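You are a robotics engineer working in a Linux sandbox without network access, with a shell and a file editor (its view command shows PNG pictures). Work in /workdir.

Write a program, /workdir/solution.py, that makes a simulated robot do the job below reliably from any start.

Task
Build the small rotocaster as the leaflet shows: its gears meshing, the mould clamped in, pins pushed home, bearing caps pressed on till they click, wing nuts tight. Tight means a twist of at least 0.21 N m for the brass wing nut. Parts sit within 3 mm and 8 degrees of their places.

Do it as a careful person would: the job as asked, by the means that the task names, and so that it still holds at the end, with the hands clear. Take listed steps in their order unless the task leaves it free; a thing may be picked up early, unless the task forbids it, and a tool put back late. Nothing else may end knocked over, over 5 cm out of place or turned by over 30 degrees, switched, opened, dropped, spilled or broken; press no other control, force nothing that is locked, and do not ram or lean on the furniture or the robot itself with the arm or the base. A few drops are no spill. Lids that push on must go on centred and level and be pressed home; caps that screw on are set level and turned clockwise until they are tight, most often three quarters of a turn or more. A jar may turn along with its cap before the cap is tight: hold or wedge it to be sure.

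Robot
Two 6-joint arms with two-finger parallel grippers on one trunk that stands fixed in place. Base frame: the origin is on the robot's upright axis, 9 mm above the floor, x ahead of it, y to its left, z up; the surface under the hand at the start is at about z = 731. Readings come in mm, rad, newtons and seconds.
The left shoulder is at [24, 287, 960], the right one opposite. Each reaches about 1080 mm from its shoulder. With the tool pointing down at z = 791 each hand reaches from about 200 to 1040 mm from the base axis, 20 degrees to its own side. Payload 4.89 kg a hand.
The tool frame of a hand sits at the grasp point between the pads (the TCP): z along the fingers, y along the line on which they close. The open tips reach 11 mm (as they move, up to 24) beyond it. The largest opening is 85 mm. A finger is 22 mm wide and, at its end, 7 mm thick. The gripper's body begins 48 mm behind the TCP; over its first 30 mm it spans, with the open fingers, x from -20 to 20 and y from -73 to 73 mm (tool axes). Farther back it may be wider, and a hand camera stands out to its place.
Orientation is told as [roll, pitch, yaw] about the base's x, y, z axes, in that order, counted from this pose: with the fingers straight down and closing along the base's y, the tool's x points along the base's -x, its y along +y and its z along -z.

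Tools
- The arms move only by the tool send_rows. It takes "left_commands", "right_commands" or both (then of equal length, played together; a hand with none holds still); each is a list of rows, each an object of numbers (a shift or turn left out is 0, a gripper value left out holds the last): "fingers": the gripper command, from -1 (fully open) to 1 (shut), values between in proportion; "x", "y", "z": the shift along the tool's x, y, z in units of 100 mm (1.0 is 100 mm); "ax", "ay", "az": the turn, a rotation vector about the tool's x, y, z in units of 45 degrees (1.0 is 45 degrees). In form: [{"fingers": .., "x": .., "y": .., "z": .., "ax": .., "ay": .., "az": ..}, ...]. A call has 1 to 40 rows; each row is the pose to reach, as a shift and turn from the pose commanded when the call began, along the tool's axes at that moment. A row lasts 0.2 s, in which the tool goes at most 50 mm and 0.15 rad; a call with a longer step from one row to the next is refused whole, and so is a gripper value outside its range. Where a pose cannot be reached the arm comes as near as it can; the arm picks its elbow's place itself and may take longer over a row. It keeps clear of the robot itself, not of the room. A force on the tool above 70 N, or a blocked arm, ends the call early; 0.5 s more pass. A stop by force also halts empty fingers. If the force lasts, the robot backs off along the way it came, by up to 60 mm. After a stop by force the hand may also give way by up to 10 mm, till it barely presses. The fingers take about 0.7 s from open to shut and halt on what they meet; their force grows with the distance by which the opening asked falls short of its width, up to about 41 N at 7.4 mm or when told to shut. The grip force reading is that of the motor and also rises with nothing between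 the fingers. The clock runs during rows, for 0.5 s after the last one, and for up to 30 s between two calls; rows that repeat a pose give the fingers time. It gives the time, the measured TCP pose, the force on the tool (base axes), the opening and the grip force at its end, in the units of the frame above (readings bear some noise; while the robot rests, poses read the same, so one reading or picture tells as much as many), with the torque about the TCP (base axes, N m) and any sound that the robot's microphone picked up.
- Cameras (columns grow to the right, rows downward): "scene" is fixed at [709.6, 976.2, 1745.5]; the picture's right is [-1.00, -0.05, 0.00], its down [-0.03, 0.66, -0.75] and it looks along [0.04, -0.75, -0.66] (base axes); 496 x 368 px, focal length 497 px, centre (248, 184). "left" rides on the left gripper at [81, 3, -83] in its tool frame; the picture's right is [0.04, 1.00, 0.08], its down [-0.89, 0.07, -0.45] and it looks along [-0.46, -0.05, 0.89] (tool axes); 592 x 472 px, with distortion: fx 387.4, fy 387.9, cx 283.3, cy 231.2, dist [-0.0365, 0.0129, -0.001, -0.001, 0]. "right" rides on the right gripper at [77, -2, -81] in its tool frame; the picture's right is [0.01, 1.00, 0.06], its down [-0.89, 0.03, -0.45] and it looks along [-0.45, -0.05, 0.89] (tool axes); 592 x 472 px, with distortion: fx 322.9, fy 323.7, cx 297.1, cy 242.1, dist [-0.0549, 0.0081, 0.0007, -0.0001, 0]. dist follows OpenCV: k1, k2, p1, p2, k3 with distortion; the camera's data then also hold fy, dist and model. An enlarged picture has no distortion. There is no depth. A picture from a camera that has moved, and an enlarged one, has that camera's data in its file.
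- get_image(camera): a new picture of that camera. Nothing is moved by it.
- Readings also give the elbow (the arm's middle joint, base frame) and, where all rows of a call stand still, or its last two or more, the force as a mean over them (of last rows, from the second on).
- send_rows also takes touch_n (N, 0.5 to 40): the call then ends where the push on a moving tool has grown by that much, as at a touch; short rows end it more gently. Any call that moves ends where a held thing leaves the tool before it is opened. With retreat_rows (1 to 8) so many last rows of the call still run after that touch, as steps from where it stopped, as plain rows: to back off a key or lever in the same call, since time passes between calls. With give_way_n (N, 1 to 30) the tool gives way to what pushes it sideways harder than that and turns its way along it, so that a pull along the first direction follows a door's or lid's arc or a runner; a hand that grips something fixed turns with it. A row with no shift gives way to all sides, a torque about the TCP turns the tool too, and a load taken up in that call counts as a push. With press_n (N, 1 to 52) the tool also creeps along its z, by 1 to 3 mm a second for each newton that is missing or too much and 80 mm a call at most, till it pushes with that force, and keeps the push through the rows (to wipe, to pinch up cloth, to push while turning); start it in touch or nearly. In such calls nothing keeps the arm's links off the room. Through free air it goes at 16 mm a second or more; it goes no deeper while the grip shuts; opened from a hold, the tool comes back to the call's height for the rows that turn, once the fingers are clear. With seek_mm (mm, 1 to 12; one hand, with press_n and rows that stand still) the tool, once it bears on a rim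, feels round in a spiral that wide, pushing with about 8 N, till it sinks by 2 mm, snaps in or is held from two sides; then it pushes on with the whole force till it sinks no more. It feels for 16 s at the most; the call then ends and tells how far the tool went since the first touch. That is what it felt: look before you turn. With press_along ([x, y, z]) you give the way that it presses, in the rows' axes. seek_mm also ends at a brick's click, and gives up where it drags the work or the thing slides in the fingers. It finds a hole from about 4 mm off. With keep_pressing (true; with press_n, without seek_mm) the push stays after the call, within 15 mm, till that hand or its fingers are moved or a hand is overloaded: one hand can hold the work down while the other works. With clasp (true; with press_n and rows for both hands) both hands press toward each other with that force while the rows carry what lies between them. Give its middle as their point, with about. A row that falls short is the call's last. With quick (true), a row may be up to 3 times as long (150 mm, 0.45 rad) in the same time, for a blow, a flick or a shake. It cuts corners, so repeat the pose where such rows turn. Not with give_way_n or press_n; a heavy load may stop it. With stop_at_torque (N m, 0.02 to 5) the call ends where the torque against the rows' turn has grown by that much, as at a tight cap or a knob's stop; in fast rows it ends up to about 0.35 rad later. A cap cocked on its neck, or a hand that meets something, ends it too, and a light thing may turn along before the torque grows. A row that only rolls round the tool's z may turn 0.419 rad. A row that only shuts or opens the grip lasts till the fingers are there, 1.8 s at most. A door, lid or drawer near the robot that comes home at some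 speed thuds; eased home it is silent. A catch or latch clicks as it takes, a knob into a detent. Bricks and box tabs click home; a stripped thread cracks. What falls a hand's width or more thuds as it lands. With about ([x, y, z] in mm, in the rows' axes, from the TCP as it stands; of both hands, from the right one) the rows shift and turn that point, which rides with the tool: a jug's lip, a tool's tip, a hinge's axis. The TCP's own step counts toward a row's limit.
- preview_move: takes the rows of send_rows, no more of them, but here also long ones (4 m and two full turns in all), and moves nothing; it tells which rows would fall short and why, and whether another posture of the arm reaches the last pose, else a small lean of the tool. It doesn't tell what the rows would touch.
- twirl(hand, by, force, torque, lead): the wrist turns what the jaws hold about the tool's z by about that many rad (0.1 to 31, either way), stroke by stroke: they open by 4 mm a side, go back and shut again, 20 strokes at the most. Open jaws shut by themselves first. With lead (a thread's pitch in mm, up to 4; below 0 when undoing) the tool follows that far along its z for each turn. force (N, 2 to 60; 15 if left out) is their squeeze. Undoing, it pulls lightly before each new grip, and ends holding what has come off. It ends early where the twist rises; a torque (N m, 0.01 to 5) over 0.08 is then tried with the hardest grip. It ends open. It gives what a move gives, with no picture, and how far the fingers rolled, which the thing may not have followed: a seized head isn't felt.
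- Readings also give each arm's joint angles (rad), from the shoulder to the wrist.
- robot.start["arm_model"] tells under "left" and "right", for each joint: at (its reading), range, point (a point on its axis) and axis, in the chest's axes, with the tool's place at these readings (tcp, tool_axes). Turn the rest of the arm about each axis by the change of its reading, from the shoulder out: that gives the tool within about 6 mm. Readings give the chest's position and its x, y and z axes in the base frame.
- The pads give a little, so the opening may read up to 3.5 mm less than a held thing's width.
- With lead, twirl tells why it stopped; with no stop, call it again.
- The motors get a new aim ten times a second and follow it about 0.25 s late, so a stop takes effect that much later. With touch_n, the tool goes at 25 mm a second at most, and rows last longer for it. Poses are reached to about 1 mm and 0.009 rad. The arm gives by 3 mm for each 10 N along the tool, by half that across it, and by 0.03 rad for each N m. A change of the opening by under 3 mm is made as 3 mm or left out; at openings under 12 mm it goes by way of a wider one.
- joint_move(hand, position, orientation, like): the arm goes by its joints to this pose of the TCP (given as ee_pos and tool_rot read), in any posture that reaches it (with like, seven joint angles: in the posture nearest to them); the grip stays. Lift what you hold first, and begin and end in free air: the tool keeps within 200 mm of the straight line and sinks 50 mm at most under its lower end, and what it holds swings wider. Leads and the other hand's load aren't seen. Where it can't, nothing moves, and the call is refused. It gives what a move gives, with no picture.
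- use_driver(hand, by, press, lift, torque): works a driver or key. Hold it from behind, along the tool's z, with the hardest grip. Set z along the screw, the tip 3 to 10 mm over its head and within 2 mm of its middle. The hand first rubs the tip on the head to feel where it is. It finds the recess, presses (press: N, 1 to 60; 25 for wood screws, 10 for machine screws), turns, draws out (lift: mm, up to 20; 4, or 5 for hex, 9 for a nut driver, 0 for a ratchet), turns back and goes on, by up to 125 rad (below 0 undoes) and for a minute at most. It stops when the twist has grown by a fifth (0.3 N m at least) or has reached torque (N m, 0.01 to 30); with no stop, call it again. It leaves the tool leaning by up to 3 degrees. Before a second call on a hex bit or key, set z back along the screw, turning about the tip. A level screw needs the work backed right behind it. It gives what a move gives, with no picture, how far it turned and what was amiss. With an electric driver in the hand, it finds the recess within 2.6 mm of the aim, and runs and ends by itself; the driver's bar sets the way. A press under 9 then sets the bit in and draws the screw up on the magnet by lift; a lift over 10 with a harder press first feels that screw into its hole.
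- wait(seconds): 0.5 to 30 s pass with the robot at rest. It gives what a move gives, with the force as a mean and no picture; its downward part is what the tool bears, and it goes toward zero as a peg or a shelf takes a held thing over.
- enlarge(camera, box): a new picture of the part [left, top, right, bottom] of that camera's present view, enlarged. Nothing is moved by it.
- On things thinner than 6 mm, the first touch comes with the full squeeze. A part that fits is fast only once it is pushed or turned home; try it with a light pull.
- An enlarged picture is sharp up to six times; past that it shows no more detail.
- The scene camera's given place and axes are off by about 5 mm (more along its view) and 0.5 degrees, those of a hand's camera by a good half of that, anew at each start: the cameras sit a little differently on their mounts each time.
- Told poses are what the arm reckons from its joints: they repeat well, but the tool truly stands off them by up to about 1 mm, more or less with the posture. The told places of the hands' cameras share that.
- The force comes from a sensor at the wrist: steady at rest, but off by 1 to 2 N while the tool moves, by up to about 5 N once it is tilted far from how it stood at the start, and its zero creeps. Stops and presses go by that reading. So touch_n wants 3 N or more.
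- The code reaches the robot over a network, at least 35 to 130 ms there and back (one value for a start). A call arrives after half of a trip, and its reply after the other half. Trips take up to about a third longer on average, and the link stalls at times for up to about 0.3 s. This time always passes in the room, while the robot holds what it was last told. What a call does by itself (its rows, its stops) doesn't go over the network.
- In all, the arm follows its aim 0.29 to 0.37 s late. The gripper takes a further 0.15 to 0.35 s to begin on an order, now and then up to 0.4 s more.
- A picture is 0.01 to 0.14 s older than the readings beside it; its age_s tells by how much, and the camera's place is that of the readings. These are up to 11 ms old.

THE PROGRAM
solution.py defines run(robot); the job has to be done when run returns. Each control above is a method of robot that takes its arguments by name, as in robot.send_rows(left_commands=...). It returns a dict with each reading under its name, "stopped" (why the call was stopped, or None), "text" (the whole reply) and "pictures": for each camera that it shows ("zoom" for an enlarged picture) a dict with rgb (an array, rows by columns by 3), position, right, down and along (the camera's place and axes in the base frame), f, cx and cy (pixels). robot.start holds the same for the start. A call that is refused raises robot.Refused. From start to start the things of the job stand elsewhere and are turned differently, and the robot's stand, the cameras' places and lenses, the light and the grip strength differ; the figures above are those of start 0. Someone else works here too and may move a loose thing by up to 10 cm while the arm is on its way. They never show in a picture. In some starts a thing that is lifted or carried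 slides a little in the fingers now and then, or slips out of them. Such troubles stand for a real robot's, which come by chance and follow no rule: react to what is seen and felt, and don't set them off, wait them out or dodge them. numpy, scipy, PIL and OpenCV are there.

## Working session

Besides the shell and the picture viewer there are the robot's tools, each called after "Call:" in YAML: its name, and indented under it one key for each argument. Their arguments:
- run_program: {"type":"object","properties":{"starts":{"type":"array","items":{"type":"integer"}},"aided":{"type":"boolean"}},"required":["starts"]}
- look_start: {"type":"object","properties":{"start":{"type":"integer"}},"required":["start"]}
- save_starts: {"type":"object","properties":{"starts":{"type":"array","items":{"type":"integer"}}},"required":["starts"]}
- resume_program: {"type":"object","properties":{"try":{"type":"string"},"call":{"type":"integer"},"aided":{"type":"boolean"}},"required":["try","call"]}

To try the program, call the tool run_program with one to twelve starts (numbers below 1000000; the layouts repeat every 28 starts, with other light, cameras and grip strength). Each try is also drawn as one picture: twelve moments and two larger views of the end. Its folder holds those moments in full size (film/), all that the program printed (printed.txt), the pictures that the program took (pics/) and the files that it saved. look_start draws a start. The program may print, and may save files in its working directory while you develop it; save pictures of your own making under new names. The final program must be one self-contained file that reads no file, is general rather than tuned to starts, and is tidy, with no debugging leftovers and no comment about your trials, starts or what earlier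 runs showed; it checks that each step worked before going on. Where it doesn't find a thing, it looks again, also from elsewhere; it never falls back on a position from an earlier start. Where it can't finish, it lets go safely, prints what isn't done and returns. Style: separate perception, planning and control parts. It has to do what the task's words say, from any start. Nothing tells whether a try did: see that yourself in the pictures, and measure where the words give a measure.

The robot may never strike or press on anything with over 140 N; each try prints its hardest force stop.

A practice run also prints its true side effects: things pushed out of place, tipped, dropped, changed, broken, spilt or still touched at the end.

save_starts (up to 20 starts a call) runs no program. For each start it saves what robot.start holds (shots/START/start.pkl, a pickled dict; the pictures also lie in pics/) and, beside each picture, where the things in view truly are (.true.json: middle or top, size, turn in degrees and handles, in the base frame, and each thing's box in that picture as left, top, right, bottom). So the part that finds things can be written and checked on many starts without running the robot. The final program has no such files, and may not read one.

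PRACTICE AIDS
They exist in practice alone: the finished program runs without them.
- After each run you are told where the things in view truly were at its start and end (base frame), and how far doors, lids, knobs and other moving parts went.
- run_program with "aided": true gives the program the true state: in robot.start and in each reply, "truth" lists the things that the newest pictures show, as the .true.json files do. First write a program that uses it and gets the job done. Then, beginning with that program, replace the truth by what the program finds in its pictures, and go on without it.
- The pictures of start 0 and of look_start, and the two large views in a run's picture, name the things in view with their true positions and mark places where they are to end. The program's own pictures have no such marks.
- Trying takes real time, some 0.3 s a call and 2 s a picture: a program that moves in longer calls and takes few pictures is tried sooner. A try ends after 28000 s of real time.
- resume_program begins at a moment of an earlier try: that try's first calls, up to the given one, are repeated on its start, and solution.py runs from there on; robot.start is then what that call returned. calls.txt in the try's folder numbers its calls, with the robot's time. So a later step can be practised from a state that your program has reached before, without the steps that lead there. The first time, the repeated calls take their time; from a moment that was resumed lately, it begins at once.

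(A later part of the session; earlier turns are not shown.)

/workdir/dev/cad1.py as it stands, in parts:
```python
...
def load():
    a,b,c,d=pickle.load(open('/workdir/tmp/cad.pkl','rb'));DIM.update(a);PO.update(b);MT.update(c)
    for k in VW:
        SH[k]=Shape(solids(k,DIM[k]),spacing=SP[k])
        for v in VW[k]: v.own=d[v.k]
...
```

```bash
cd /workdir && cat src/00_head.py src/10_geometry.py dev/mini.py
```

```text
"""Builds the small rotocaster that the leaflet shows.

The file has these parts: geometry, the kit, the robot's body, perception, planning, control and the job.
Lengths are in mm, angles in rad and poses are 4 x 4 matrices.
"""
import itertools
from dataclasses import dataclass, field, replace
from functools import lru_cache

import cv2
import numpy as np
from scipy.spatial.transform import Rotation
# ======================================================================================================================
# Geometry
# ======================================================================================================================

X, Y, Z = np.eye(3)
DEG = np.pi / 180


def norm(v):
    return np.linalg.norm(v, axis=-1)


def unit(v):
    return v / np.maximum(norm(v), 1e-9)[..., None]


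def dot(a, b):
    return (a * b).sum(-1)


def turn(vector):
    return Rotation.from_rotvec(vector).as_matrix()


def turn_vector(rotation):
    return Rotation.from_matrix(rotation).as_rotvec()


def pose(position=(0, 0, 0), rotation=None):
    result = np.eye(4)
    result[:3, 3] = position
    if rotation is not None:
        result[:3, :3] = rotation
    return result


def inverse(frame):
    return pose(-frame[:3, :3].T @ frame[:3, 3], frame[:3, :3].T)


def apply(frame, points):
    return np.asarray(points, float) @ frame[:3, :3].T + frame[:3, 3]


def shifted(frame, shift):
    return pose(frame[:3, 3] + shift, frame[:3, :3])


def nudged(frame, step, pivot):
    """The frame turned by step[3:6] about the pivot and shifted by step[:3]."""
    rotation = turn(step[3:6])
    return pose(pivot + step[:3] + rotation @ (frame[:3, 3] - pivot), rotation @ frame[:3, :3])


def difference(a, b, point=(0, 0, 0)):
    """The shift of a point that rides with the frame, and the turn, that lead from b to a."""
    return np.r_[apply(a, point) - apply(b, point), turn_vector(a[:3, :3] @ b[:3, :3].T)]


def between(a, b, share):
    return nudged(a, share * difference(b, a), a[:3, 3])


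def frame_along(axis):
    """Some right-handed axes whose third is the given one."""
    first = unit(np.cross(np.roll(np.eye(3)[np.argmax(np.abs(axis))], 2), axis))
    return np.c_[first, np.cross(axis, first), axis]


@dataclass
class Boxes:
    """Oriented boxes: centres (n, 3), axes (n, 3, 3) and half sizes (n, 3), each grown by a radius (n)."""
    centres: np.ndarray
    axes: np.ndarray
    halves: np.ndarray
    radii: np.ndarray

    @staticmethod
    def of(solids):
        return Boxes(*(np.array([getattr(s, name) for s in solids]) for name in ("centre", "axes", "half")),
                     np.zeros(len(solids)))

    @staticmethod
    def capsules(starts, ends, radii):
        starts, ends = np.array(starts, float), np.array(ends, float)
        axes = np.array([frame_along(axis) for axis in unit(ends - starts)])
        return Boxes((starts + ends) / 2, axes, np.outer(norm(ends - starts) / 2, Z), np.array(radii, float))

    @staticmethod
    def join(groups):
        return Boxes(*(np.concatenate([getattr(g, name) for g in groups])
                       for name in ("centres", "axes", "halves", "radii")))

    def moved(self, frame):
        return Boxes(apply(frame, self.centres), frame[:3, :3] @ self.axes, self.halves, self.radii)

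    def reach(self, direction):
        """How far the boxes reach along a direction."""
        return np.max(self.centres @ direction + dot(np.abs(direction @ self.axes), self.halves) + self.radii)

    def gap(self, other, limit=30.0):
        """A lower bound on the distance to other boxes (below zero where they overlap), at most the limit."""
        spans = [np.einsum("nij,nj->ni", np.abs(b.axes), b.halves) + b.radii[:, None] for b in (self, other)]
        offsets = other.centres[None] - self.centres[:, None]
        i, j = np.nonzero((np.abs(offsets) < spans[0][:, None] + spans[1][None] + limit).all(-1))
        if not len(i):
            return limit
        a, b = self.axes[i].transpose(0, 2, 1), other.axes[j].transpose(0, 2, 1)
        crossed = np.cross(a[:, :, None], b[:, None]).reshape(-1, 9, 3) + 1e-7 * a[:, :1]
        lines = unit(np.concatenate([a, b, crossed, offsets[i, j, None] + 1e-7], 1))
        apart = np.abs(dot(lines, offsets[i, j, None]))
        for boxes, k in ((self, i), (other, j)):
            apart -= dot(np.abs(lines @ boxes.axes[k]), boxes.halves[k, None]) + boxes.radii[k, None]
        return min(limit, apart.max(1).min())


@dataclass
class Solid:
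    """A box, or a rod along its third axis. With no material it is cut out of the other solids."""
    centre: np.ndarray
    axes: np.ndarray
    half: np.ndarray
    material: str
    rounding: float = 0.0
    is_rod: bool = False


def box(xs, ys, zs, material=None, rounding=0.0, rotation=np.eye(3)):
    """A box between the given bounds; a single number is a width about zero."""
    bounds = np.array([(-v / 2, v / 2) if np.isscalar(v) else sorted(v) for v in (xs, ys, zs)], float)
    return Solid(bounds.mean(1), rotation, np.ptp(bounds, axis=1) / 2, material, rounding)


def rod(start, along, length, diameter, material=None, rounding=0.0):
    half = np.array([diameter, diameter, length], float) / 2
    return Solid(np.array(start, float) + along * length / 2, frame_along(along), half, material, rounding, True)


class Shape:
    """A rigid shape made of solids and cuts, with samples of its edges and of its faces."""

    def __init__(self, solids, scale=1.0, spacing=3.0):
        self.solids = [replace(s, centre=s.centre * scale, half=s.half * scale) for s in solids]
        self.spacing = spacing * scale
        self.all = Boxes.of(self.solids)
        self.boxes = Boxes.of([s for s in self.solids if s.material])
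        self.is_rod = np.array([s.is_rod for s in self.solids])
        self.is_cut = np.array([s.material is None for s in self.solids])
        self.high = np.array([self.boxes.reach(axis) for axis in np.eye(3)])
        self.low = -np.array([self.boxes.reach(-axis) for axis in np.eye(3)])
        self.centre = (self.low + self.high) / 2
        self.radius = norm(self.high - self.low) / 2
        self.corners = np.array(list(itertools.product(*zip(self.low, self.high))))
        self.edges = self._sample_edges()
        self.flanks = self._sample_flanks()
        self.faces = self._sample_faces()

    def _local(self, points):
        return np.einsum("mni,nij->mnj", points[:, None] - self.all.centres, self.all.axes, optimize=True)

    def contains(self, points):
        local = np.abs(self._local(points))
        halves = self.all.halves + 0.01
        inside = (local < halves).all(-1) & (~self.is_rod | (norm(local[..., :2]) < halves[:, 0]))
        return inside[:, ~self.is_cut].any(1) & ~inside[:, self.is_cut].any(1)

    def blocks(self, eye, points):
        """For each point, whether the shape lies between it and the eye."""
        start = self._local(eye[None])
        way = self._local(points) - start
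        way[np.abs(way) < 1e-9] = 1e-9
        halves = self.all.halves + 0.02 * self.is_cut[:, None]
        near, far = (-np.sign(way) * halves - start) / way, (np.sign(way) * halves - start) / way
        near, far = near.max(-1), far.min(-1)
        if self.is_rod.any():
            s, w = start[:, self.is_rod, :2], way[:, self.is_rod, :2]
            middle = -dot(s, w) / dot(w, w)
            chord = np.sqrt(np.maximum(middle ** 2 - (dot(s, s) - halves[self.is_rod, 0] ** 2) / dot(w, w), 0))
            near[:, self.is_rod] = np.maximum(near[:, self.is_rod], middle - chord)
            far[:, self.is_rod] = np.minimum(far[:, self.is_rod], middle + chord)
        stops = np.where(self.is_cut, far, near) + 1e-6
        ray, solid = np.nonzero((near < far) & (stops > 0) & (stops < 1))
        inside = (near[ray] < stops[ray, solid, None]) & (stops[ray, solid, None] < far[ray])
        blocked = np.zeros(len(points), bool)
        blocked[ray[inside[:, ~self.is_cut].any(1) & ~inside[:, self.is_cut].any(1)]] = True
        return blocked

    def _steps(self, half, spacing):
        count = max(1, round(2 * half / spacing))
        return ((np.arange(count) + 0.5) / count * 2 - 1) * half

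    def _ring(self, solid, spacing):
        count = max(12, round(2 * np.pi * solid.half[0] / spacing))
        angles = (np.arange(count) + 0.5) / count * 2 * np.pi
        return np.c_[np.cos(angles), np.sin(angles)] @ solid.axes.T[:2]

    def _sample_edges(self):
        """Rows of point, the normals of the two faces that meet there, and rounding, on all outward edges."""
        rows = []
        for solid in self.solids:
            axes = solid.axes.T
            if solid.is_rod:
                for end, out in itertools.product((-1, 1), self._ring(solid, self.spacing / 2)):
                    point = solid.centre + end * solid.half[2] * axes[2] + solid.half[0] * out
                    rows.append(np.r_[point, out, axes[2], solid.rounding])
                continue
            for (i, j, k), a, b in itertools.product(((0, 1, 2), (1, 2, 0), (2, 0, 1)), (-1, 1), (-1, 1)):
                middle = solid.centre + a * solid.half[i] * axes[i] + b * solid.half[j] * axes[j]
                for step in self._steps(solid.half[k] - solid.rounding, min(self.spacing, max(2, solid.half[k] / 2))):
                    rows.append(np.r_[middle + step * axes[k], axes[i], axes[j], solid.rounding])
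        rows = np.array(rows)
        signs = np.array(list(itertools.product((-1, 1), repeat=2)))
        filled = np.array([self.contains(rows[:, :3] + 0.1 * (a * rows[:, 3:6] + b * rows[:, 6:9])) for a, b in signs])
        outward = -signs[filled.argmax(0)]
        rows[:, 3:6] *= outward[:, :1]
        rows[:, 6:9] *= outward[:, 1:]
        return rows[filled.sum(0) == 1]

    def _sample_flanks(self):
        """Rows of point on the axis, axis and signed radius, for the outlines of rods."""
        rows = [np.r_[s.centre + step * s.axes[:, 2], s.axes[:, 2], side * s.half[0]]
                for s in self.solids if s.is_rod and s.material and s.half[2] > 1.5
                for step in self._steps(s.half[2] - s.rounding, min(self.spacing, s.half[2] / 1.5))
                for side in (-1, 1)]
        return np.array(rows).reshape(-1, 7)

    def _sample_faces(self):
        """Points, normals and materials on the outer faces."""
        samples = []
        for solid in (s for s in self.solids if s.material):
            axes, spacing = solid.axes.T, 1.5 * self.spacing
            if solid.is_rod:
                samples += [(solid.centre + step * axes[2] + solid.half[0] * out, out, solid.material)
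                            for out in self._ring(solid, spacing)[::2] for step in self._steps(solid.half[2], spacing)]
                continue
            for (i, j, k), side in itertools.product(((0, 1, 2), (1, 2, 0), (2, 0, 1)), (-1, 1)):
                middle = solid.centre + side * solid.half[k] * axes[k]
                samples += [(middle + a * axes[i] + b * axes[j], side * axes[k], solid.material)
                            for a in self._steps(solid.half[i], spacing) for b in self._steps(solid.half[j], spacing)]
        points, normals, materials = map(np.array, zip(*samples))
        bare = self.contains(points - 0.1 * normals) & ~self.contains(points + 0.1 * normals)
        return points[bare], normals[bare], materials[bare]

    def outline(self, eye):
        """Points, tangents and outward directions of the edges that face an eye given in the shape's frame."""
        points, first, second, rounding = np.split(self.edges, (3, 6, 9), axis=1)
        sight = unit(eye - points)
        facing = np.c_[dot(first, sight), dot(second, sight)]
        tangents = np.cross(first, second)
        sideways = unit(np.cross(tangents, sight))
        sideways *= np.sign(dot(sideways, first + second))[:, None]
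        outward = np.where(facing.min(1, keepdims=True) > 0, unit(first + second), sideways)
        points = points + rounding * (outward - first - second)
        keep = (facing.max(1) > 0.05) & (np.abs(dot(tangents, sight)) < 0.95)
        centres, axes, radii = np.split(self.flanks, (3, 6), axis=1)
        across = np.cross(axes, unit(eye - centres))
        broadside = norm(across) > 0.3
        across = unit(across)
        return (np.r_[points[keep], (centres + radii * across)[broadside]], np.r_[tangents[keep], axes[broadside]],
                np.r_[(outward * (0.15 + rounding * 0.5))[keep], (0.15 * np.sign(radii) * across)[broadside]])
import numpy as np, cv2, pickle, os, time, sys
from scipy.spatial.transform import Rotation as Rot
R0=np.diag([-1.,1,-1])
def rpy(r): return Rot.from_euler('xyz',r).as_matrix()@R0
def down(yaw=0,pitch=0,roll=0): return rpy(np.radians([roll,pitch,yaw]))
class Arm:
    def __init__(s,robot,h):
        s.r=robot;s.h=h;s.last=robot.start;s.sync()
    def sync(s):
        s.p=np.array(s.last[s.h+'_ee_pos'],float);s.R=rpy(s.last[s.h+'_tool_rot'])
    def move(s,p=None,R=None,f=None,step=45,hold=0,**kw):
        p=s.p if p is None else np.array(p,float);R=s.R if R is None else R
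        d=s.R.T@(p-s.p);w=Rot.from_matrix(s.R.T@R).as_rotvec()
        n=int(max(1,np.ceil(np.linalg.norm(d)/step),np.ceil(np.linalg.norm(w)/0.14)))
        rows=[]
        for t in list(np.arange(1,n+1)/n)+[1]*hold:
            row=dict(zip(['x','y','z','ax','ay','az'],map(float,np.r_[d*t/100,w*t/(np.pi/4)])))
            if f is not None: row['fingers']=f
            rows.append(row)
        s.last=s.r.send_rows(**{s.h+'_commands':rows},**kw)
        s.p,s.R=p,R
        if s.last['stopped'] or kw: 
            print('stop',s.last['stopped']);s.sync()
        return s.last
def save(name,pic):
    pickle.dump(pic,open(name+'.pkl','wb'))
    cv2.imwrite(name+'.png',np.asarray(pic['rgb'])[...,::-1])
```

```bash
cd /workdir && cat dev/cad0.py dev/cad1.py dev/collect2.py dev/truth.py dev/mont.py dev/o1.py; sed -n 1,40p dev/collect1.py
```

```text
exec(open('/workdir/src/00_head.py').read());exec(open('/workdir/src/10_geometry.py').read())
import pickle,glob,sys
from scipy.optimize import least_squares
D='/workdir/runs/006_start7/'
pics={f.split('/')[-1][:-4]:pickle.load(open(f,'rb')) for f in sorted(glob.glob(D+'*.pkl'))}
def cam(p):
    U,_,V=np.linalg.svd(np.c_[p['right'],p['down'],p['along']]);return pose(p['position'],U@V)
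if __name__=='__main__':
  sift=cv2.SIFT_create(contrastThreshold=0.02)
  F={k:sift.detectAndCompute(cv2.cvtColor(p['rgb'],cv2.COLOR_RGB2GRAY),None) for k,p in pics.items()}
  out={}
  for h in ['left','right']:
    K=[k for k in pics if pics[k]['hand']==h and F[k][1] is not None and len(F[k][0])>5]
    M=[]
    def ray(k,i):
        p=pics[k];u,v=F[k][0][i].pt;return unit(np.array([(u+.25-p['cx'])/p['f'],(v+.25-p['cy'])/p['f'],1]))
    C=np.array([cam(pics[k]) for k in K])
    for a,b in itertools.combinations(range(len(K)),2):
        if norm(pics[K[a]]['target']-pics[K[b]]['target'])>200: continue
        for m,n in cv2.BFMatcher().knnMatch(F[K[a]][1],F[K[b]][1],k=2):
            if m.distance<0.7*n.distance: M.append((a,b,*ray(K[a],m.queryIdx),*ray(K[b],m.trainIdx)))
    M=np.array(M);ia,ib=M[:,0].astype(int),M[:,1].astype(int)
    def res(x):
        c=C@pose(x[:3],turn(x[3:]))
        ra=np.einsum('nij,nj->ni',c[ia,:3,:3],M[:,2:5]);rb=np.einsum('nij,nj->ni',c[ib,:3,:3],M[:,5:8])
        return dot(unit(np.cross(ra,rb)),c[ia,:3,3]-c[ib,:3,3])
    x=np.zeros(6);ok=abs(res(x))<8
    for sc in [3,1,.4]:
        x=least_squares(lambda x:res(x)[ok],x,loss='cauchy',f_scale=sc,x_scale=[1,1,1,.005,.005,.005]).x
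    print(h,len(M),ok.sum(),x[:3].round(2),(x[3:]/DEG).round(3),np.median(abs(res(x)[ok])),np.median(abs(res(x*0)[ok])))
    out[h]=x
  pickle.dump(out,open('/workdir/tmp/mount7.pkl','wb'))
from cad0 import *
from truth import truth
from mont import montage
PM=(-1,1)
DIM={
'base':dict(t=18,bx=142,bw=42,bl=88,sw=19,sl=57,hz=36,hd=9,gx=50,gw=19,gl=157,sy=36,sd=9,r=.8,r2=.8),
'upright':dict(h=116,py=18,pd=6,nw=13,nd=12,hz=18,hd=9,r=.8),
'pin':dict(hl=24,d=8,r=1.5,w=18,L=66),
'rest':dict(r=1,w=18,l=156,h=108.8),
'outer':dict(L=208,W=156,H=24,b=18,b2=16,px=15,pd=6,nw=9,nd=16,d=10,z=12,x0=-154,x1=158,x2=178,q=8,c0=124,c1=132,cd=18,ly=93,ld=6,b0=-113,b1=-107,bd=20,k0=-90,k1=-42,kw=10,ky=99,kh=14,r=.8),
'inner':dict(L=140,W=108,H=24,l=112,w=80,fz=10,rl=88,rw=52,sy=47,sd=6,d=8,z=12,y0=-81,y1=102,c1=62,cd=14,r=.8),
'mould':dict(L=86,W=50,H=46,pd=18,pz=23,pl=8,r=2),
'bar':dict(hy=47,hd=7,r=.8,W=20,L=120,H=12),
'crank':dict(T=20,y0=-72,y1=12,H=22,q=9,ky=-60,kd=20,kx=56,r=.8),
'long':dict(hy=18,hd=6.5,r=1,W=18,L=56,H=16),
'short':dict(hx=15,hd=6.5,r=1,W=16,L=44,H=16),
'nut':dict(d=14,h=7,hd=6.5,t=3.4,x1=14,z1=16,z0=8,x0=10),
}
def solids(k,dim):
    class d: pass
    for n,v in dim.items(): setattr(d,n,v)
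    w='w'
    if k=='base': return [box(340,190,(0,d.t),w,d.r2)]+[o for s in PM for o in [box((s*d.bx-d.bw/2,s*d.bx+d.bw/2),d.bl,(d.t,54),w,d.r),box((s*d.bx-d.sw/2,s*d.bx+d.sw/2),d.sl,(d.t,54)),rod((s*d.bx-d.bw/2,0,d.hz),X,d.bw,d.hd),box((s*d.gx-d.gw/2,s*d.gx+d.gw/2),d.gl,(6,d.t)),rod((s*d.bx,d.sy,54),Z,.3,d.sd,w),rod((s*d.bx,-d.sy,54),Z,.3,d.sd,w)]]
    if k=='upright': return [box(18,56,(0,d.h),w,d.r),box(18,d.nw,(d.h-d.nd,d.h),None,d.r),rod((-9,0,d.hz),X,18,d.hd)]+[rod((0,s*d.py,d.h),Z,126-d.h,d.pd,w,1.5) for s in PM]
    if k=='pin': return [box((0,d.hl),d.w,d.w,w,d.r),rod((0,0,0),-X,d.L-d.hl,d.d,w,2)]
    if k=='rest': return [box(d.w,d.l,(0,d.h),w,d.r)]
    if k=='outer': return [box(d.L,d.W,(0,d.H),w,d.r),box(d.L-2*d.b,d.W-2*d.b2,(0,d.H),None,d.r),box(d.nw,(d.W/2-d.b2,d.W/2),(d.H-d.nd,d.H),None,d.r),box(d.nw,(-d.W/2+d.b2,-d.W/2),(d.H-d.nd,d.H),None,d.r),
        rod((d.x0,0,d.z),X,-d.L/2-d.x0,d.d,w),rod((d.L/2,0,d.z),X,d.x1-d.L/2,d.d,w),box((d.x1,d.x2),d.q,(d.z-d.q/2,d.z+d.q/2),w),rod((d.c0,0,d.z),X,d.c1-d.c0,d.cd,w),rod((-d.c1,0,d.z),X,d.c1-d.c0,d.cd,w),
        rod((d.b1,d.ly,d.z),X,-20-d.b1,d.ld,w),box((d.b0,d.b1),(-5,d.ly+5),(d.z+d.bd/2-1,d.z+d.bd/2),w)]+[box((x-d.kw/2,x+d.kw/2),(d.W/2,d.ky),(d.z-d.kh/2,d.z+d.kh/2),w,.5) for x in (d.k0,d.k1)]+[rod((a*d.px,b*(d.W-d.b2)/2,d.H),Z,34-d.H,d.pd,w,1.5) for a in PM for b in PM]
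    if k=='inner': return [box(d.L,d.W,(0,d.H),w,d.r),box(d.l,d.w,(d.fz,d.H),None,d.r),box(d.rl,d.rw,(4,d.fz)),rod((0,d.y0,d.z),Y,-d.W/2-d.y0,d.d,w),rod((0,d.W/2,d.z),Y,d.y1-d.W/2,d.d,w)]+[o for s in PM for o in [rod((0,s*d.W/2,d.z),s*Y,d.c1-d.W/2,d.cd,w),rod((0,s*d.sy,d.H),Z,71.4-d.H,d.sd,w,1)]]
    if k=='mould': return [box(d.L,d.W,(0,d.H),w,d.r),rod((d.L/2,0,d.pz),X,d.pl,d.pd,w,1)]
    if k=='bar' or k=='long': return [box(d.W,d.L,(0,d.H),w,d.r)]+[rod((0,s*d.hy,0),Z,d.H,d.hd) for s in PM]
    if k=='short': return [box(d.L,d.W,(0,d.H),w,d.r)]+[rod((s*d.hx,0,0),Z,d.H,d.hd) for s in PM]
    if k=='crank': return [box((0,d.T),(d.y0,d.y1),d.H,w,d.r),box((0,16),d.q,d.q),rod((d.T,d.ky,0),X,d.kx-d.T,d.kd,w,3)]
    if k=='nut': return [rod((0,0,0),Z,d.h,d.d,w,1),rod((0,0,0),Z,d.h,d.hd)]+[box((s*d.x0,s*d.x1),d.t,(d.z0,d.z1),w,.3) for s in PM]
NAME={'caster base':'base','caster upright':'upright','locking pin':'pin','loading rest':'rest','outer frame':'outer','inner frame':'inner','trial mould':'mould','clamp bar':'bar','caster crank':'crank','long bearing cap':'long','short bearing cap':'short'}
PRE={'base':['caster_base','socket'],'outer':['outer','ogear','osq','obelt'],'inner':['inner','igear','istub'],'nut':['nut1']}
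for n,k in NAME.items(): PRE.setdefault(k,[n.replace(' ','_')])
class V:
    def __init__(s,k):
        p=pics[k];s.k=k;s.h=p['hand'];s.told=cam(p);s.f=p['f'];s.c=np.array([p['cx'],p['cy']])-.5;s.im=p["rgb"];s.own=np.zeros(6);s.bl={}
    def T(s): return nudged(s.told@pose(MT[s.h][:3],turn(MT[s.h][3:])),s.own,s.told[:3,3])
    def proj(s,P):
        q=apply(inverse(s.T()),P);return q[:,:2]/q[:,2:]*s.f+s.c,q[:,2]
    def blur(s,sg):
        sg=2**round(np.log2(max(sg,.7))*2)/2 if 0 else round(max(sg,.8),0) or .8
        return cv2.GaussianBlur(s.im.astype("f4"),(0,0),sg)
        return s.bl[sg]
def visible(k,v):
    sh=SH[k];T=PO[k];eye=v.T()[:3,3];P,t,o=sh.outline(apply(inverse(T),eye))
    W=apply(T,P);uv,z=v.proj(W);ok=((uv>3)&(uv<np.array(v.im.shape[1::-1])-4)).all(1)
    ok&=P[:,2]>sh.low[2]+1.2
    P,t,o=P[ok],t[ok],o[ok];ok=~sh.blocks(apply(inverse(T),eye),P+o)
    return P[ok],t[ok]
def measure(k,v,rng):
    T=PO[k];P,t=visible(k,v)
    if len(P)<3: return None
    W=apply(T,P);tw=t@T[:3,:3].T;uv,z=v.proj(W);d=v.proj(W+tw*.1)[0]-uv;tau=unit(d);nu=tau[:,::-1]*[1,-1]
    rp=max(3,rng*v.f/np.median(z));st=max(.7,rp/10);n=int(rp/st)+2;K=np.arange(-n,n+1)*st
    g=(uv[:,None,None]+K[None,:,None,None]*nu[:,None,None]+np.array([-4,0,4])[None,None,:,None]*d[:,None,None]).astype('f4').reshape(len(P),-1,2)
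    pr=cv2.remap(v.blur(st),g,None,cv2.INTER_LINEAR,borderMode=cv2.BORDER_REPLICATE).reshape(len(P),-1,3,3).mean(2)
    m=norm(pr[:,2:]-pr[:,:-2]);c=m[:,1:-1];pk=(c>=m[:,2:])&(c>m[:,:-2]);K=K[2:-2]
    j=(pk*c*np.exp(-(K/rp)**2*1.5)).argmax(1);i=np.arange(len(P));a,b,c=m[i,j],m[i,j+1],m[i,j+2]
    off=K[j]+st*np.clip(.5*(a-c)/np.minimum(a-2*b+c,-1e-6),-1,1);w=pk[i,j]*b**2/(b**2+12**2)
    C=v.T();ray=np.c_[(uv+off[:,None]*nu-v.c)/v.f,np.ones(len(P))]@C[:3,:3].T
    M=unit(np.cross(ray,tw));return P,t,W,M,dot(M,C[:3,3]-W),w
from scipy.spatial import cKDTree
def solve(keys,rng,sig,dims=False,own=False,mount=True):
    idx={};n=0;pri=[];cur=[]
    def add(k,s,c=None):
        nonlocal n;idx[k]=np.arange(n,n+len(s));n+=len(s);pri.extend(s);cur.extend(np.zeros(len(s)) if c is None else c)
    for h in MT: add(h,np.array([3,3,3,.01,.01,.01])*(1 if mount else 1e-5))
    for k in keys:
        add(k,[3,3,3,.0005,.0005,.1],np.r_[0,0,0,np.cross(Z,PO[k][:3,2])[:2],0])
        if dims: add(k+'d',[1e-4 if q in FIX.get(k,'').split() else 1. for q in DIM[k]])
        for v in VW[k]: add(v.k,np.array([.3]*3+[.0005]*3)*(1 if own else 1e-4),v.own)
    H=np.diag(1/np.array(pri)**2);g=-H@np.array(cur);st={}
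    for k in keys:
        if dims: alt=[Shape(solids(k,{**DIM[k],q:DIM[k][q]+.004}),spacing=SP[k]) for q in DIM[k]]
        for v in VW[k]:
            o=measure(k,v,rng)
            if o is None: continue
            P,t,W,M,r,w=o;C=v.T();Jc=-np.c_[M,np.cross(W-C[:3,3],M)]
            J=[np.c_[M,np.cross(W-PO[k][:3,3],M)],np.c_[Jc[:,:3]@C[:3,:3],Jc[:,3:]@C[:3,:3]],Jc];I=[idx[k],idx[v.h],idx[v.k]]
            if dims:
                cols=[]
                for sh in alt:
                    Q,tq,_=sh.outline(apply(inverse(PO[k]),C[:3,3]));dd,j=cKDTree(np.c_[Q,abs(tq)*5]).query(np.c_[P,abs(t)*5])
                    col=dot((Q[j]-P)@PO[k][:3,:3].T,M)/.004;cols.append(np.where(abs(col)<2,col,0))
                J.append(np.array(cols).T);I.append(idx[k+'d'])
            J=np.hstack(J);I=np.concatenate(I);st.setdefault(k,[]).extend(abs(r[w>.5]));w=w/(1+(r/sig)**2)**2/max(sig,.3)**2
            H[np.ix_(I,I)]+=J.T@(J*w[:,None]);g[I]+=J.T@(w*r)
    x=np.linalg.solve(H,g)
    for h in MT: MT[h]=MT[h]+x[idx[h]]
    for k in keys:
        PO[k]=nudged(PO[k],x[idx[k]],PO[k][:3,3])
        for v in VW[k]: v.own=v.own+x[idx[v.k]]
        if dims:
            for q,dx in zip(DIM[k],x[idx[k+'d']]): DIM[k][q]+=dx
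            SH[k]=Shape(solids(k,DIM[k]),spacing=SP[k])
    print(rng,{k:round(float(np.median(s)),2) for k,s in st.items()})
def draw(k,v):
    im=v.im[...,::-1].astype('u1').copy();P,_=visible(k,v)
    for u in v.proj(apply(PO[k],P))[0]: cv2.circle(im,tuple((u*16).astype(int)),14,(255,0,255),-1,cv2.LINE_AA,4)
    return im
SP={k:2 for k in DIM};SP.update(base=4,outer=3,rest=4,nut=1)
SH={k:Shape(solids(k,DIM[k]),spacing=SP[k]) for k in DIM}
VW={k:[V(n) for n in pics if any(n.startswith(p) for p in PRE[k])] for k in DIM}
MT={'left':np.zeros(6),'right':pickle.load(open('/workdir/tmp/mount7.pkl','rb'))['right']}
PO={};FIX={'long':'hy H','short':'hx H','bar':'hy H','mould':'H','rest':'h l','crank':'y0 y1 H','outer':'H','inner':'H L','nut':'h'}
for t in sorted(truth(7),key=lambda t:t['centre'][0]):
    k=NAME[t['name']]
    if k in PO: continue
    yaw=t['yaw']+{'pin':180,'crank':203}.get(k,0);R=turn(Z*yaw*DEG);PO[k]=pose(t['centre']-R@SH[k].centre,R)
PO['nut']=pose([734.5,380.5,737],turn(Z*-52*DEG))
def store(): pickle.dump((DIM,PO,MT,{v.k:v.own for k in VW for v in VW[k]}),open('/workdir/tmp/cad.pkl','wb'))
def load():
    a,b,c,d=pickle.load(open('/workdir/tmp/cad.pkl','rb'));DIM.update(a);PO.update(b);MT.update(c)
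    for k in VW:
        SH[k]=Shape(solids(k,DIM[k]),spacing=SP[k])
        for v in VW[k]: v.own=d[v.k]
def show():
    for h in MT: print(h,MT[h][:3].round(2),(MT[h][3:]/DEG).round(3))
    for k in DIM: print(k,apply(PO[k],SH[k].centre).round(1),round(PO[k][2,3]+SH[k].low[2],2),{q:round(float(x),2) for q,x in DIM[k].items()})
if __name__=='__main__':
    MT['left']=np.r_[.6,-3.1,5.8,0,-.003,-.004]
    K=list(DIM)
    for rng in [6,6,4,3,2]: solve(K,rng,rng/2)
    for rng in [3,3,2,2,1.5,1,1,1]: solve(K,rng,rng/3,dims=True)
    show()
    for rng in [1,.7,.7,.7,.5]: solve(K,rng,rng/3,dims=True,own=True)
    show();store()
    O=np.array([v.own for k in VW for v in VW[k]]);print(O.std(0))
    L=[('base',5),('outer',19),('outer',9),('outer',0),('inner',3),('inner',20),('nut',3),('crank',5),('upright',3)]
    montage([draw(k,VW[k][i]) for k,i in L],3,'/workdir/tmp/a.png',[VW[k][i].k for k,i in L])
import sys; sys.path.insert(0,'/workdir/dev')
from mini import *
def both(robot,A,G,hold=2,f=None):
    n=1;D={}
    for h,(p,R) in G.items():
        a=A[h];d=a.R.T@(p-a.p);w=Rot.from_matrix(a.R.T@R).as_rotvec();D[h]=d,w
        n=int(max(n,np.ceil(np.linalg.norm(d)/45),np.ceil(np.linalg.norm(w)/0.14)));a.p,a.R=np.array(p,float),R
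    r=robot.send_rows(**{h+'_commands':[dict(zip(['x','y','z','ax','ay','az'],map(float,np.r_[d*t/100,w*t/(np.pi/4)]))) for t in list(np.arange(1,n+1)/n)+[1]*hold] for h,(d,w) in D.items()})
    if r['stopped']: print(r['stopped'])
    for a in A.values(): a.last=r
    return r
def run(robot):
    A={h:Arm(robot,h) for h in ['left','right']}
    mount={}
    for h,a in A.items():
        p=robot.start['pictures'][h];C=np.c_[p['right'],p['down'],p['along']]
        mount[h]=(a.R.T@(p['position']-a.p),a.R.T@C,p)
    out=[]
    def shot(h):
        H,W=mount[h][2]['rgb'].shape[:2]
        pic=robot.enlarge(camera=h,box=[0,0,W,H])['pictures']['zoom'];pic['hand']=h;pic['mount']=mount[h][:2];pic['read']={k:v for k,v in A[h].last.items() if k not in('text','pictures')};return pic
    for x,pitch,ys in [(670,10,[130,390,650]),(765,-3,[650,390,130])]:
        for y in ys:
            R=down(0,pitch)
            both(robot,A,{h:(np.array([x,y-780*(h=='right'),1180-40*(x>700)])-R@mount[h][0],R) for h in A})
            out+=[shot(h) for h in A]
    pickle.dump(out,open('survey.pkl','wb'))
    if abs(robot.start['pictures']['left']['f']-375.1)<-1:
        out=[]
        both(robot,A,{'left':([560,330,1050],down()),'right':([600,-250,1000],down())})
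        Rl=Rot.from_euler('z',-90,degrees=True).as_matrix()@down(0,-62)
        both(robot,A,{'left':([600,130,1120],Rl)})
        for yaw,f in [(0,-1),(90,-1),(90,0),(90,.55),(90,1),(45,.55)]:
            A['right'].move(R=down(yaw),f=f,hold=8);A['left'].last=A['right'].last
            out+=[shot('left'),shot('right')]
            pic=robot.enlarge(camera='left',box=[180,60,400,236])['pictures']['zoom'];pic['read']=out[-1]['read'];pic['hand']='left';out.append(pic)
        pickle.dump(out,open('grip.pkl','wb'))
import json,numpy as np
def truth(s):
    th={}
    for c in ['scene','left','right']:
        for t in json.load(open(f'/workdir/shots/{s%28}/pics/000_{c}.true.json'))['things']:
            th[(t['name'],tuple(t['centre']))]=t
    return list(th.values())
import sys,cv2,numpy as np
def montage(ims,cols,out,labels=None,size=None):
    h,w=size or (max(i.shape[0] for i in ims),max(i.shape[1] for i in ims))
    rows=-(-len(ims)//cols);M=np.zeros((rows*h,cols*w,3),'uint8')
    for k,i in enumerate(ims):
        if size: 
            f=min(h/i.shape[0],w/i.shape[1]);i=cv2.resize(i,(int(i.shape[1]*f),int(i.shape[0]*f)),interpolation=cv2.INTER_AREA)
        i=np.ascontiguousarray(i)
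        if labels: cv2.putText(i,labels[k],(3,14),0,0.45,(0,255,255),1)
        M[k//cols*h:k//cols*h+i.shape[0],k%cols*w:k%cols*w+i.shape[1]]=i
    cv2.imwrite(out,M)
if __name__=='__main__':
    out,cols,w=sys.argv[1],int(sys.argv[2]),int(sys.argv[3]);F=sys.argv[4:]
    montage([cv2.imread(f) for f in F],cols,out,[f.split('/')[-1][:-4] for f in F],(int(w*0.8),w) if w else None)
from cad0 import *
from mont import *
ims=[];L=[0,1,2,4,5,9,11,13,14,16,19,23]
for s in L:
    S=pickle.load(open(f'../runs/008_start{s}/survey.pkl','rb'))
    y,x=np.meshgrid(np.arange(950,-950,-2.9),np.arange(1350,500,-2.9));P=np.dstack([x,y,x*0+742])
    best=np.full(x.shape,1e9);im=np.zeros(x.shape+(3,),'u1')
    for p in S:
        q=apply(inverse(cam(p)),P);uv=(q[...,:2]/q[...,2:]*p['f']+[p['cx']-.5,p['cy']-.5]).astype('f4')
        d=norm(q)+1e4*((uv<0)|(uv>[591,475])).any(-1)+1e3*((uv[...,1]>280)&(abs(uv[...,0]-296)>90))
        k=d<best;best[k]=d[k];im[k]=cv2.remap(p['rgb'][...,::-1],uv,None,cv2.INTER_LINEAR)[k]
    ims.append(im)
montage(ims,3,'../tmp/a.png',[str(s) for s in L])
import sys; sys.path.insert(0,'/workdir/dev')
from mini import *
from truth import truth
def ik(h,p,R):
    sg=1 if h=='left' else -1
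    z=R[:,2];W=p-242*z-np.array([60,420*sg,960.])
    r=np.hypot(*W[:2]);th=np.arctan2(W[1],W[0])+np.arcsin(134*sg/r)
    e=np.array([np.cos(th),np.sin(th),0]);n=np.array([-e[1],e[0],0])
    a=np.cross(z,n);s5=np.linalg.norm(a);a/=s5
    J=W-100*a;d=np.hypot(J@e,J[2])
    q6=np.arctan2(R[:,1]@a,-R[:,0]@a)
    return d,q6,s5,J[2]+960
def run(robot):
    A={h:Arm(robot,h) for h in ['left','right']}
    mount={}
    for h,a in A.items():
        p=robot.start['pictures'][h];C=np.c_[p['right'],p['down'],p['along']]
        mount[h]=(a.R.T@(p['position']-a.p),a.R.T@C,p)
    home={'left':[450,550,1050],'right':[450,-550,1050]}
    for h in A: A[h].move(home[h],down())
    seen=set()
    T=sorted(truth(7),key=lambda t:t['centre'][0])
    jobs=[]
    for t in T:
        if t['name'] in seen: continue
        seen.add(t['name']);c=np.array(t['centre']);r=np.linalg.norm(t['size'])/2
        jobs.append((t['name'].replace(' ','_'),c,r))
        Rz=Rot.from_euler('z',t['yaw'],degrees=True).as_matrix()
        if t['name']=='caster base': jobs.append(('socket',c+Rz@[-135,0,10],55))
        if t['name']=='outer frame':
            jobs+= [('ogear',c+Rz@[-30,70,0],50),('osq',c+Rz@[135,-12,0],40),('obelt',c+Rz@[-130,-12,0],45)]
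        if t['name']=='inner frame':
            jobs+= [('igear',c+Rz@[0,70,0],45),('istub',c+Rz@[0,-70,0],45)]
    ps=robot.start['pictures']['scene']
    for k,(u,v) in enumerate([(98,302),(182,327)]):
        d=ps['along']+ps['right']*(u-ps['cx'])/ps['f']+ps['down']*(v-ps['cy'])/ps['f']
        c=ps['position']+d*(743-ps['position'][2])/d[2];print('nut',c);jobs.append((f'nut{k}',c,33))
    for h in A:
      a=A[h];mp,mR,p0=mount[h]
      for name,c,r in jobs:
```

View /workdir/start0/pics/000_scene.png

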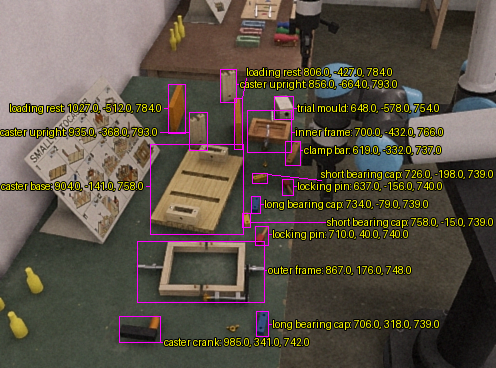

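```bash
cd /workdir/dev && python o1.py && python mont.py ../tmp/b.png 2 900 ../tmp/leaf0.png ../tmp/leaf1.png ../tmp/leaf2.png ../tmp/leaf3.png; python -c "
import json;d=json.load(open('/workdir/shots/0/pics/000_scene.true.json'));print(json.dumps(d)[:1500])"
```

```text
{"time_s": 0.0, "things": [{"name": "caster base", "centre": [904.0, -141.0, 758.0], "size": [331.0, 185.0, 53.0], "yaw": -102.0, "tilt": 0, "foot_top_z": [731.0, 784.0], "box": [150, 144, 243, 234]}, {"name": "caster upright", "centre": [856.0, -664.0, 793.0], "size": [18.0, 55.0, 123.0], "yaw": -59.0, "tilt": 0, "foot_top_z": [731.0, 854.0], "box": [220, 69, 236, 102]}, {"name": "locking pin", "centre": [710.0, 40.0, 740.0], "size": [18.0, 18.0, 64.0], "yaw": -112.0, "tilt": 90, "foot_top_z": [731.0, 749.0], "box": [255, 226, 268, 245]}, {"name": "loading rest", "centre": [806.0, -427.0, 784.0], "size": [18.0, 152.0, 106.0], "yaw": 5.0, "tilt": 0, "foot_top_z": [731.0, 837.0], "box": [234, 98, 242, 149]}, {"name": "caster upright", "centre": [935.0, -368.0, 793.0], "size": [18.0, 55.0, 123.0], "yaw": 138.0, "tilt": 0, "foot_top_z": [731.0, 854.0], "box": [189, 112, 207, 150]}, {"name": "locking pin", "centre": [637.0, -156.0, 740.0], "size": [18.0, 18.0, 64.0], "yaw": -70.0, "tilt": 90, "foot_top_z": [731.0, 749.0], "box": [282, 179, 293, 195]}, {"name": "loading rest", "centre": [1027.0, -512.0, 784.0], "size": [18.0, 152.0, 106.0], "yaw": -4.0, "tilt": 0, "foot_top_z": [731.0, 837.0], "box": [168, 84, 185, 133]}, {"name": "outer frame", "centre": [867.0, 176.0, 748.0], "size": [323.0, 179.0, 33.0], "yaw": 1.0, "tilt": 0, "foot_top_z": [731.0, 764.0], "box": [137, 241, 264, 302]}, {"name": "inner frame", "centre": [700.0, -432.0, 766.0], "size": [136.0, 185.0, 70.0], "yaw"
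```

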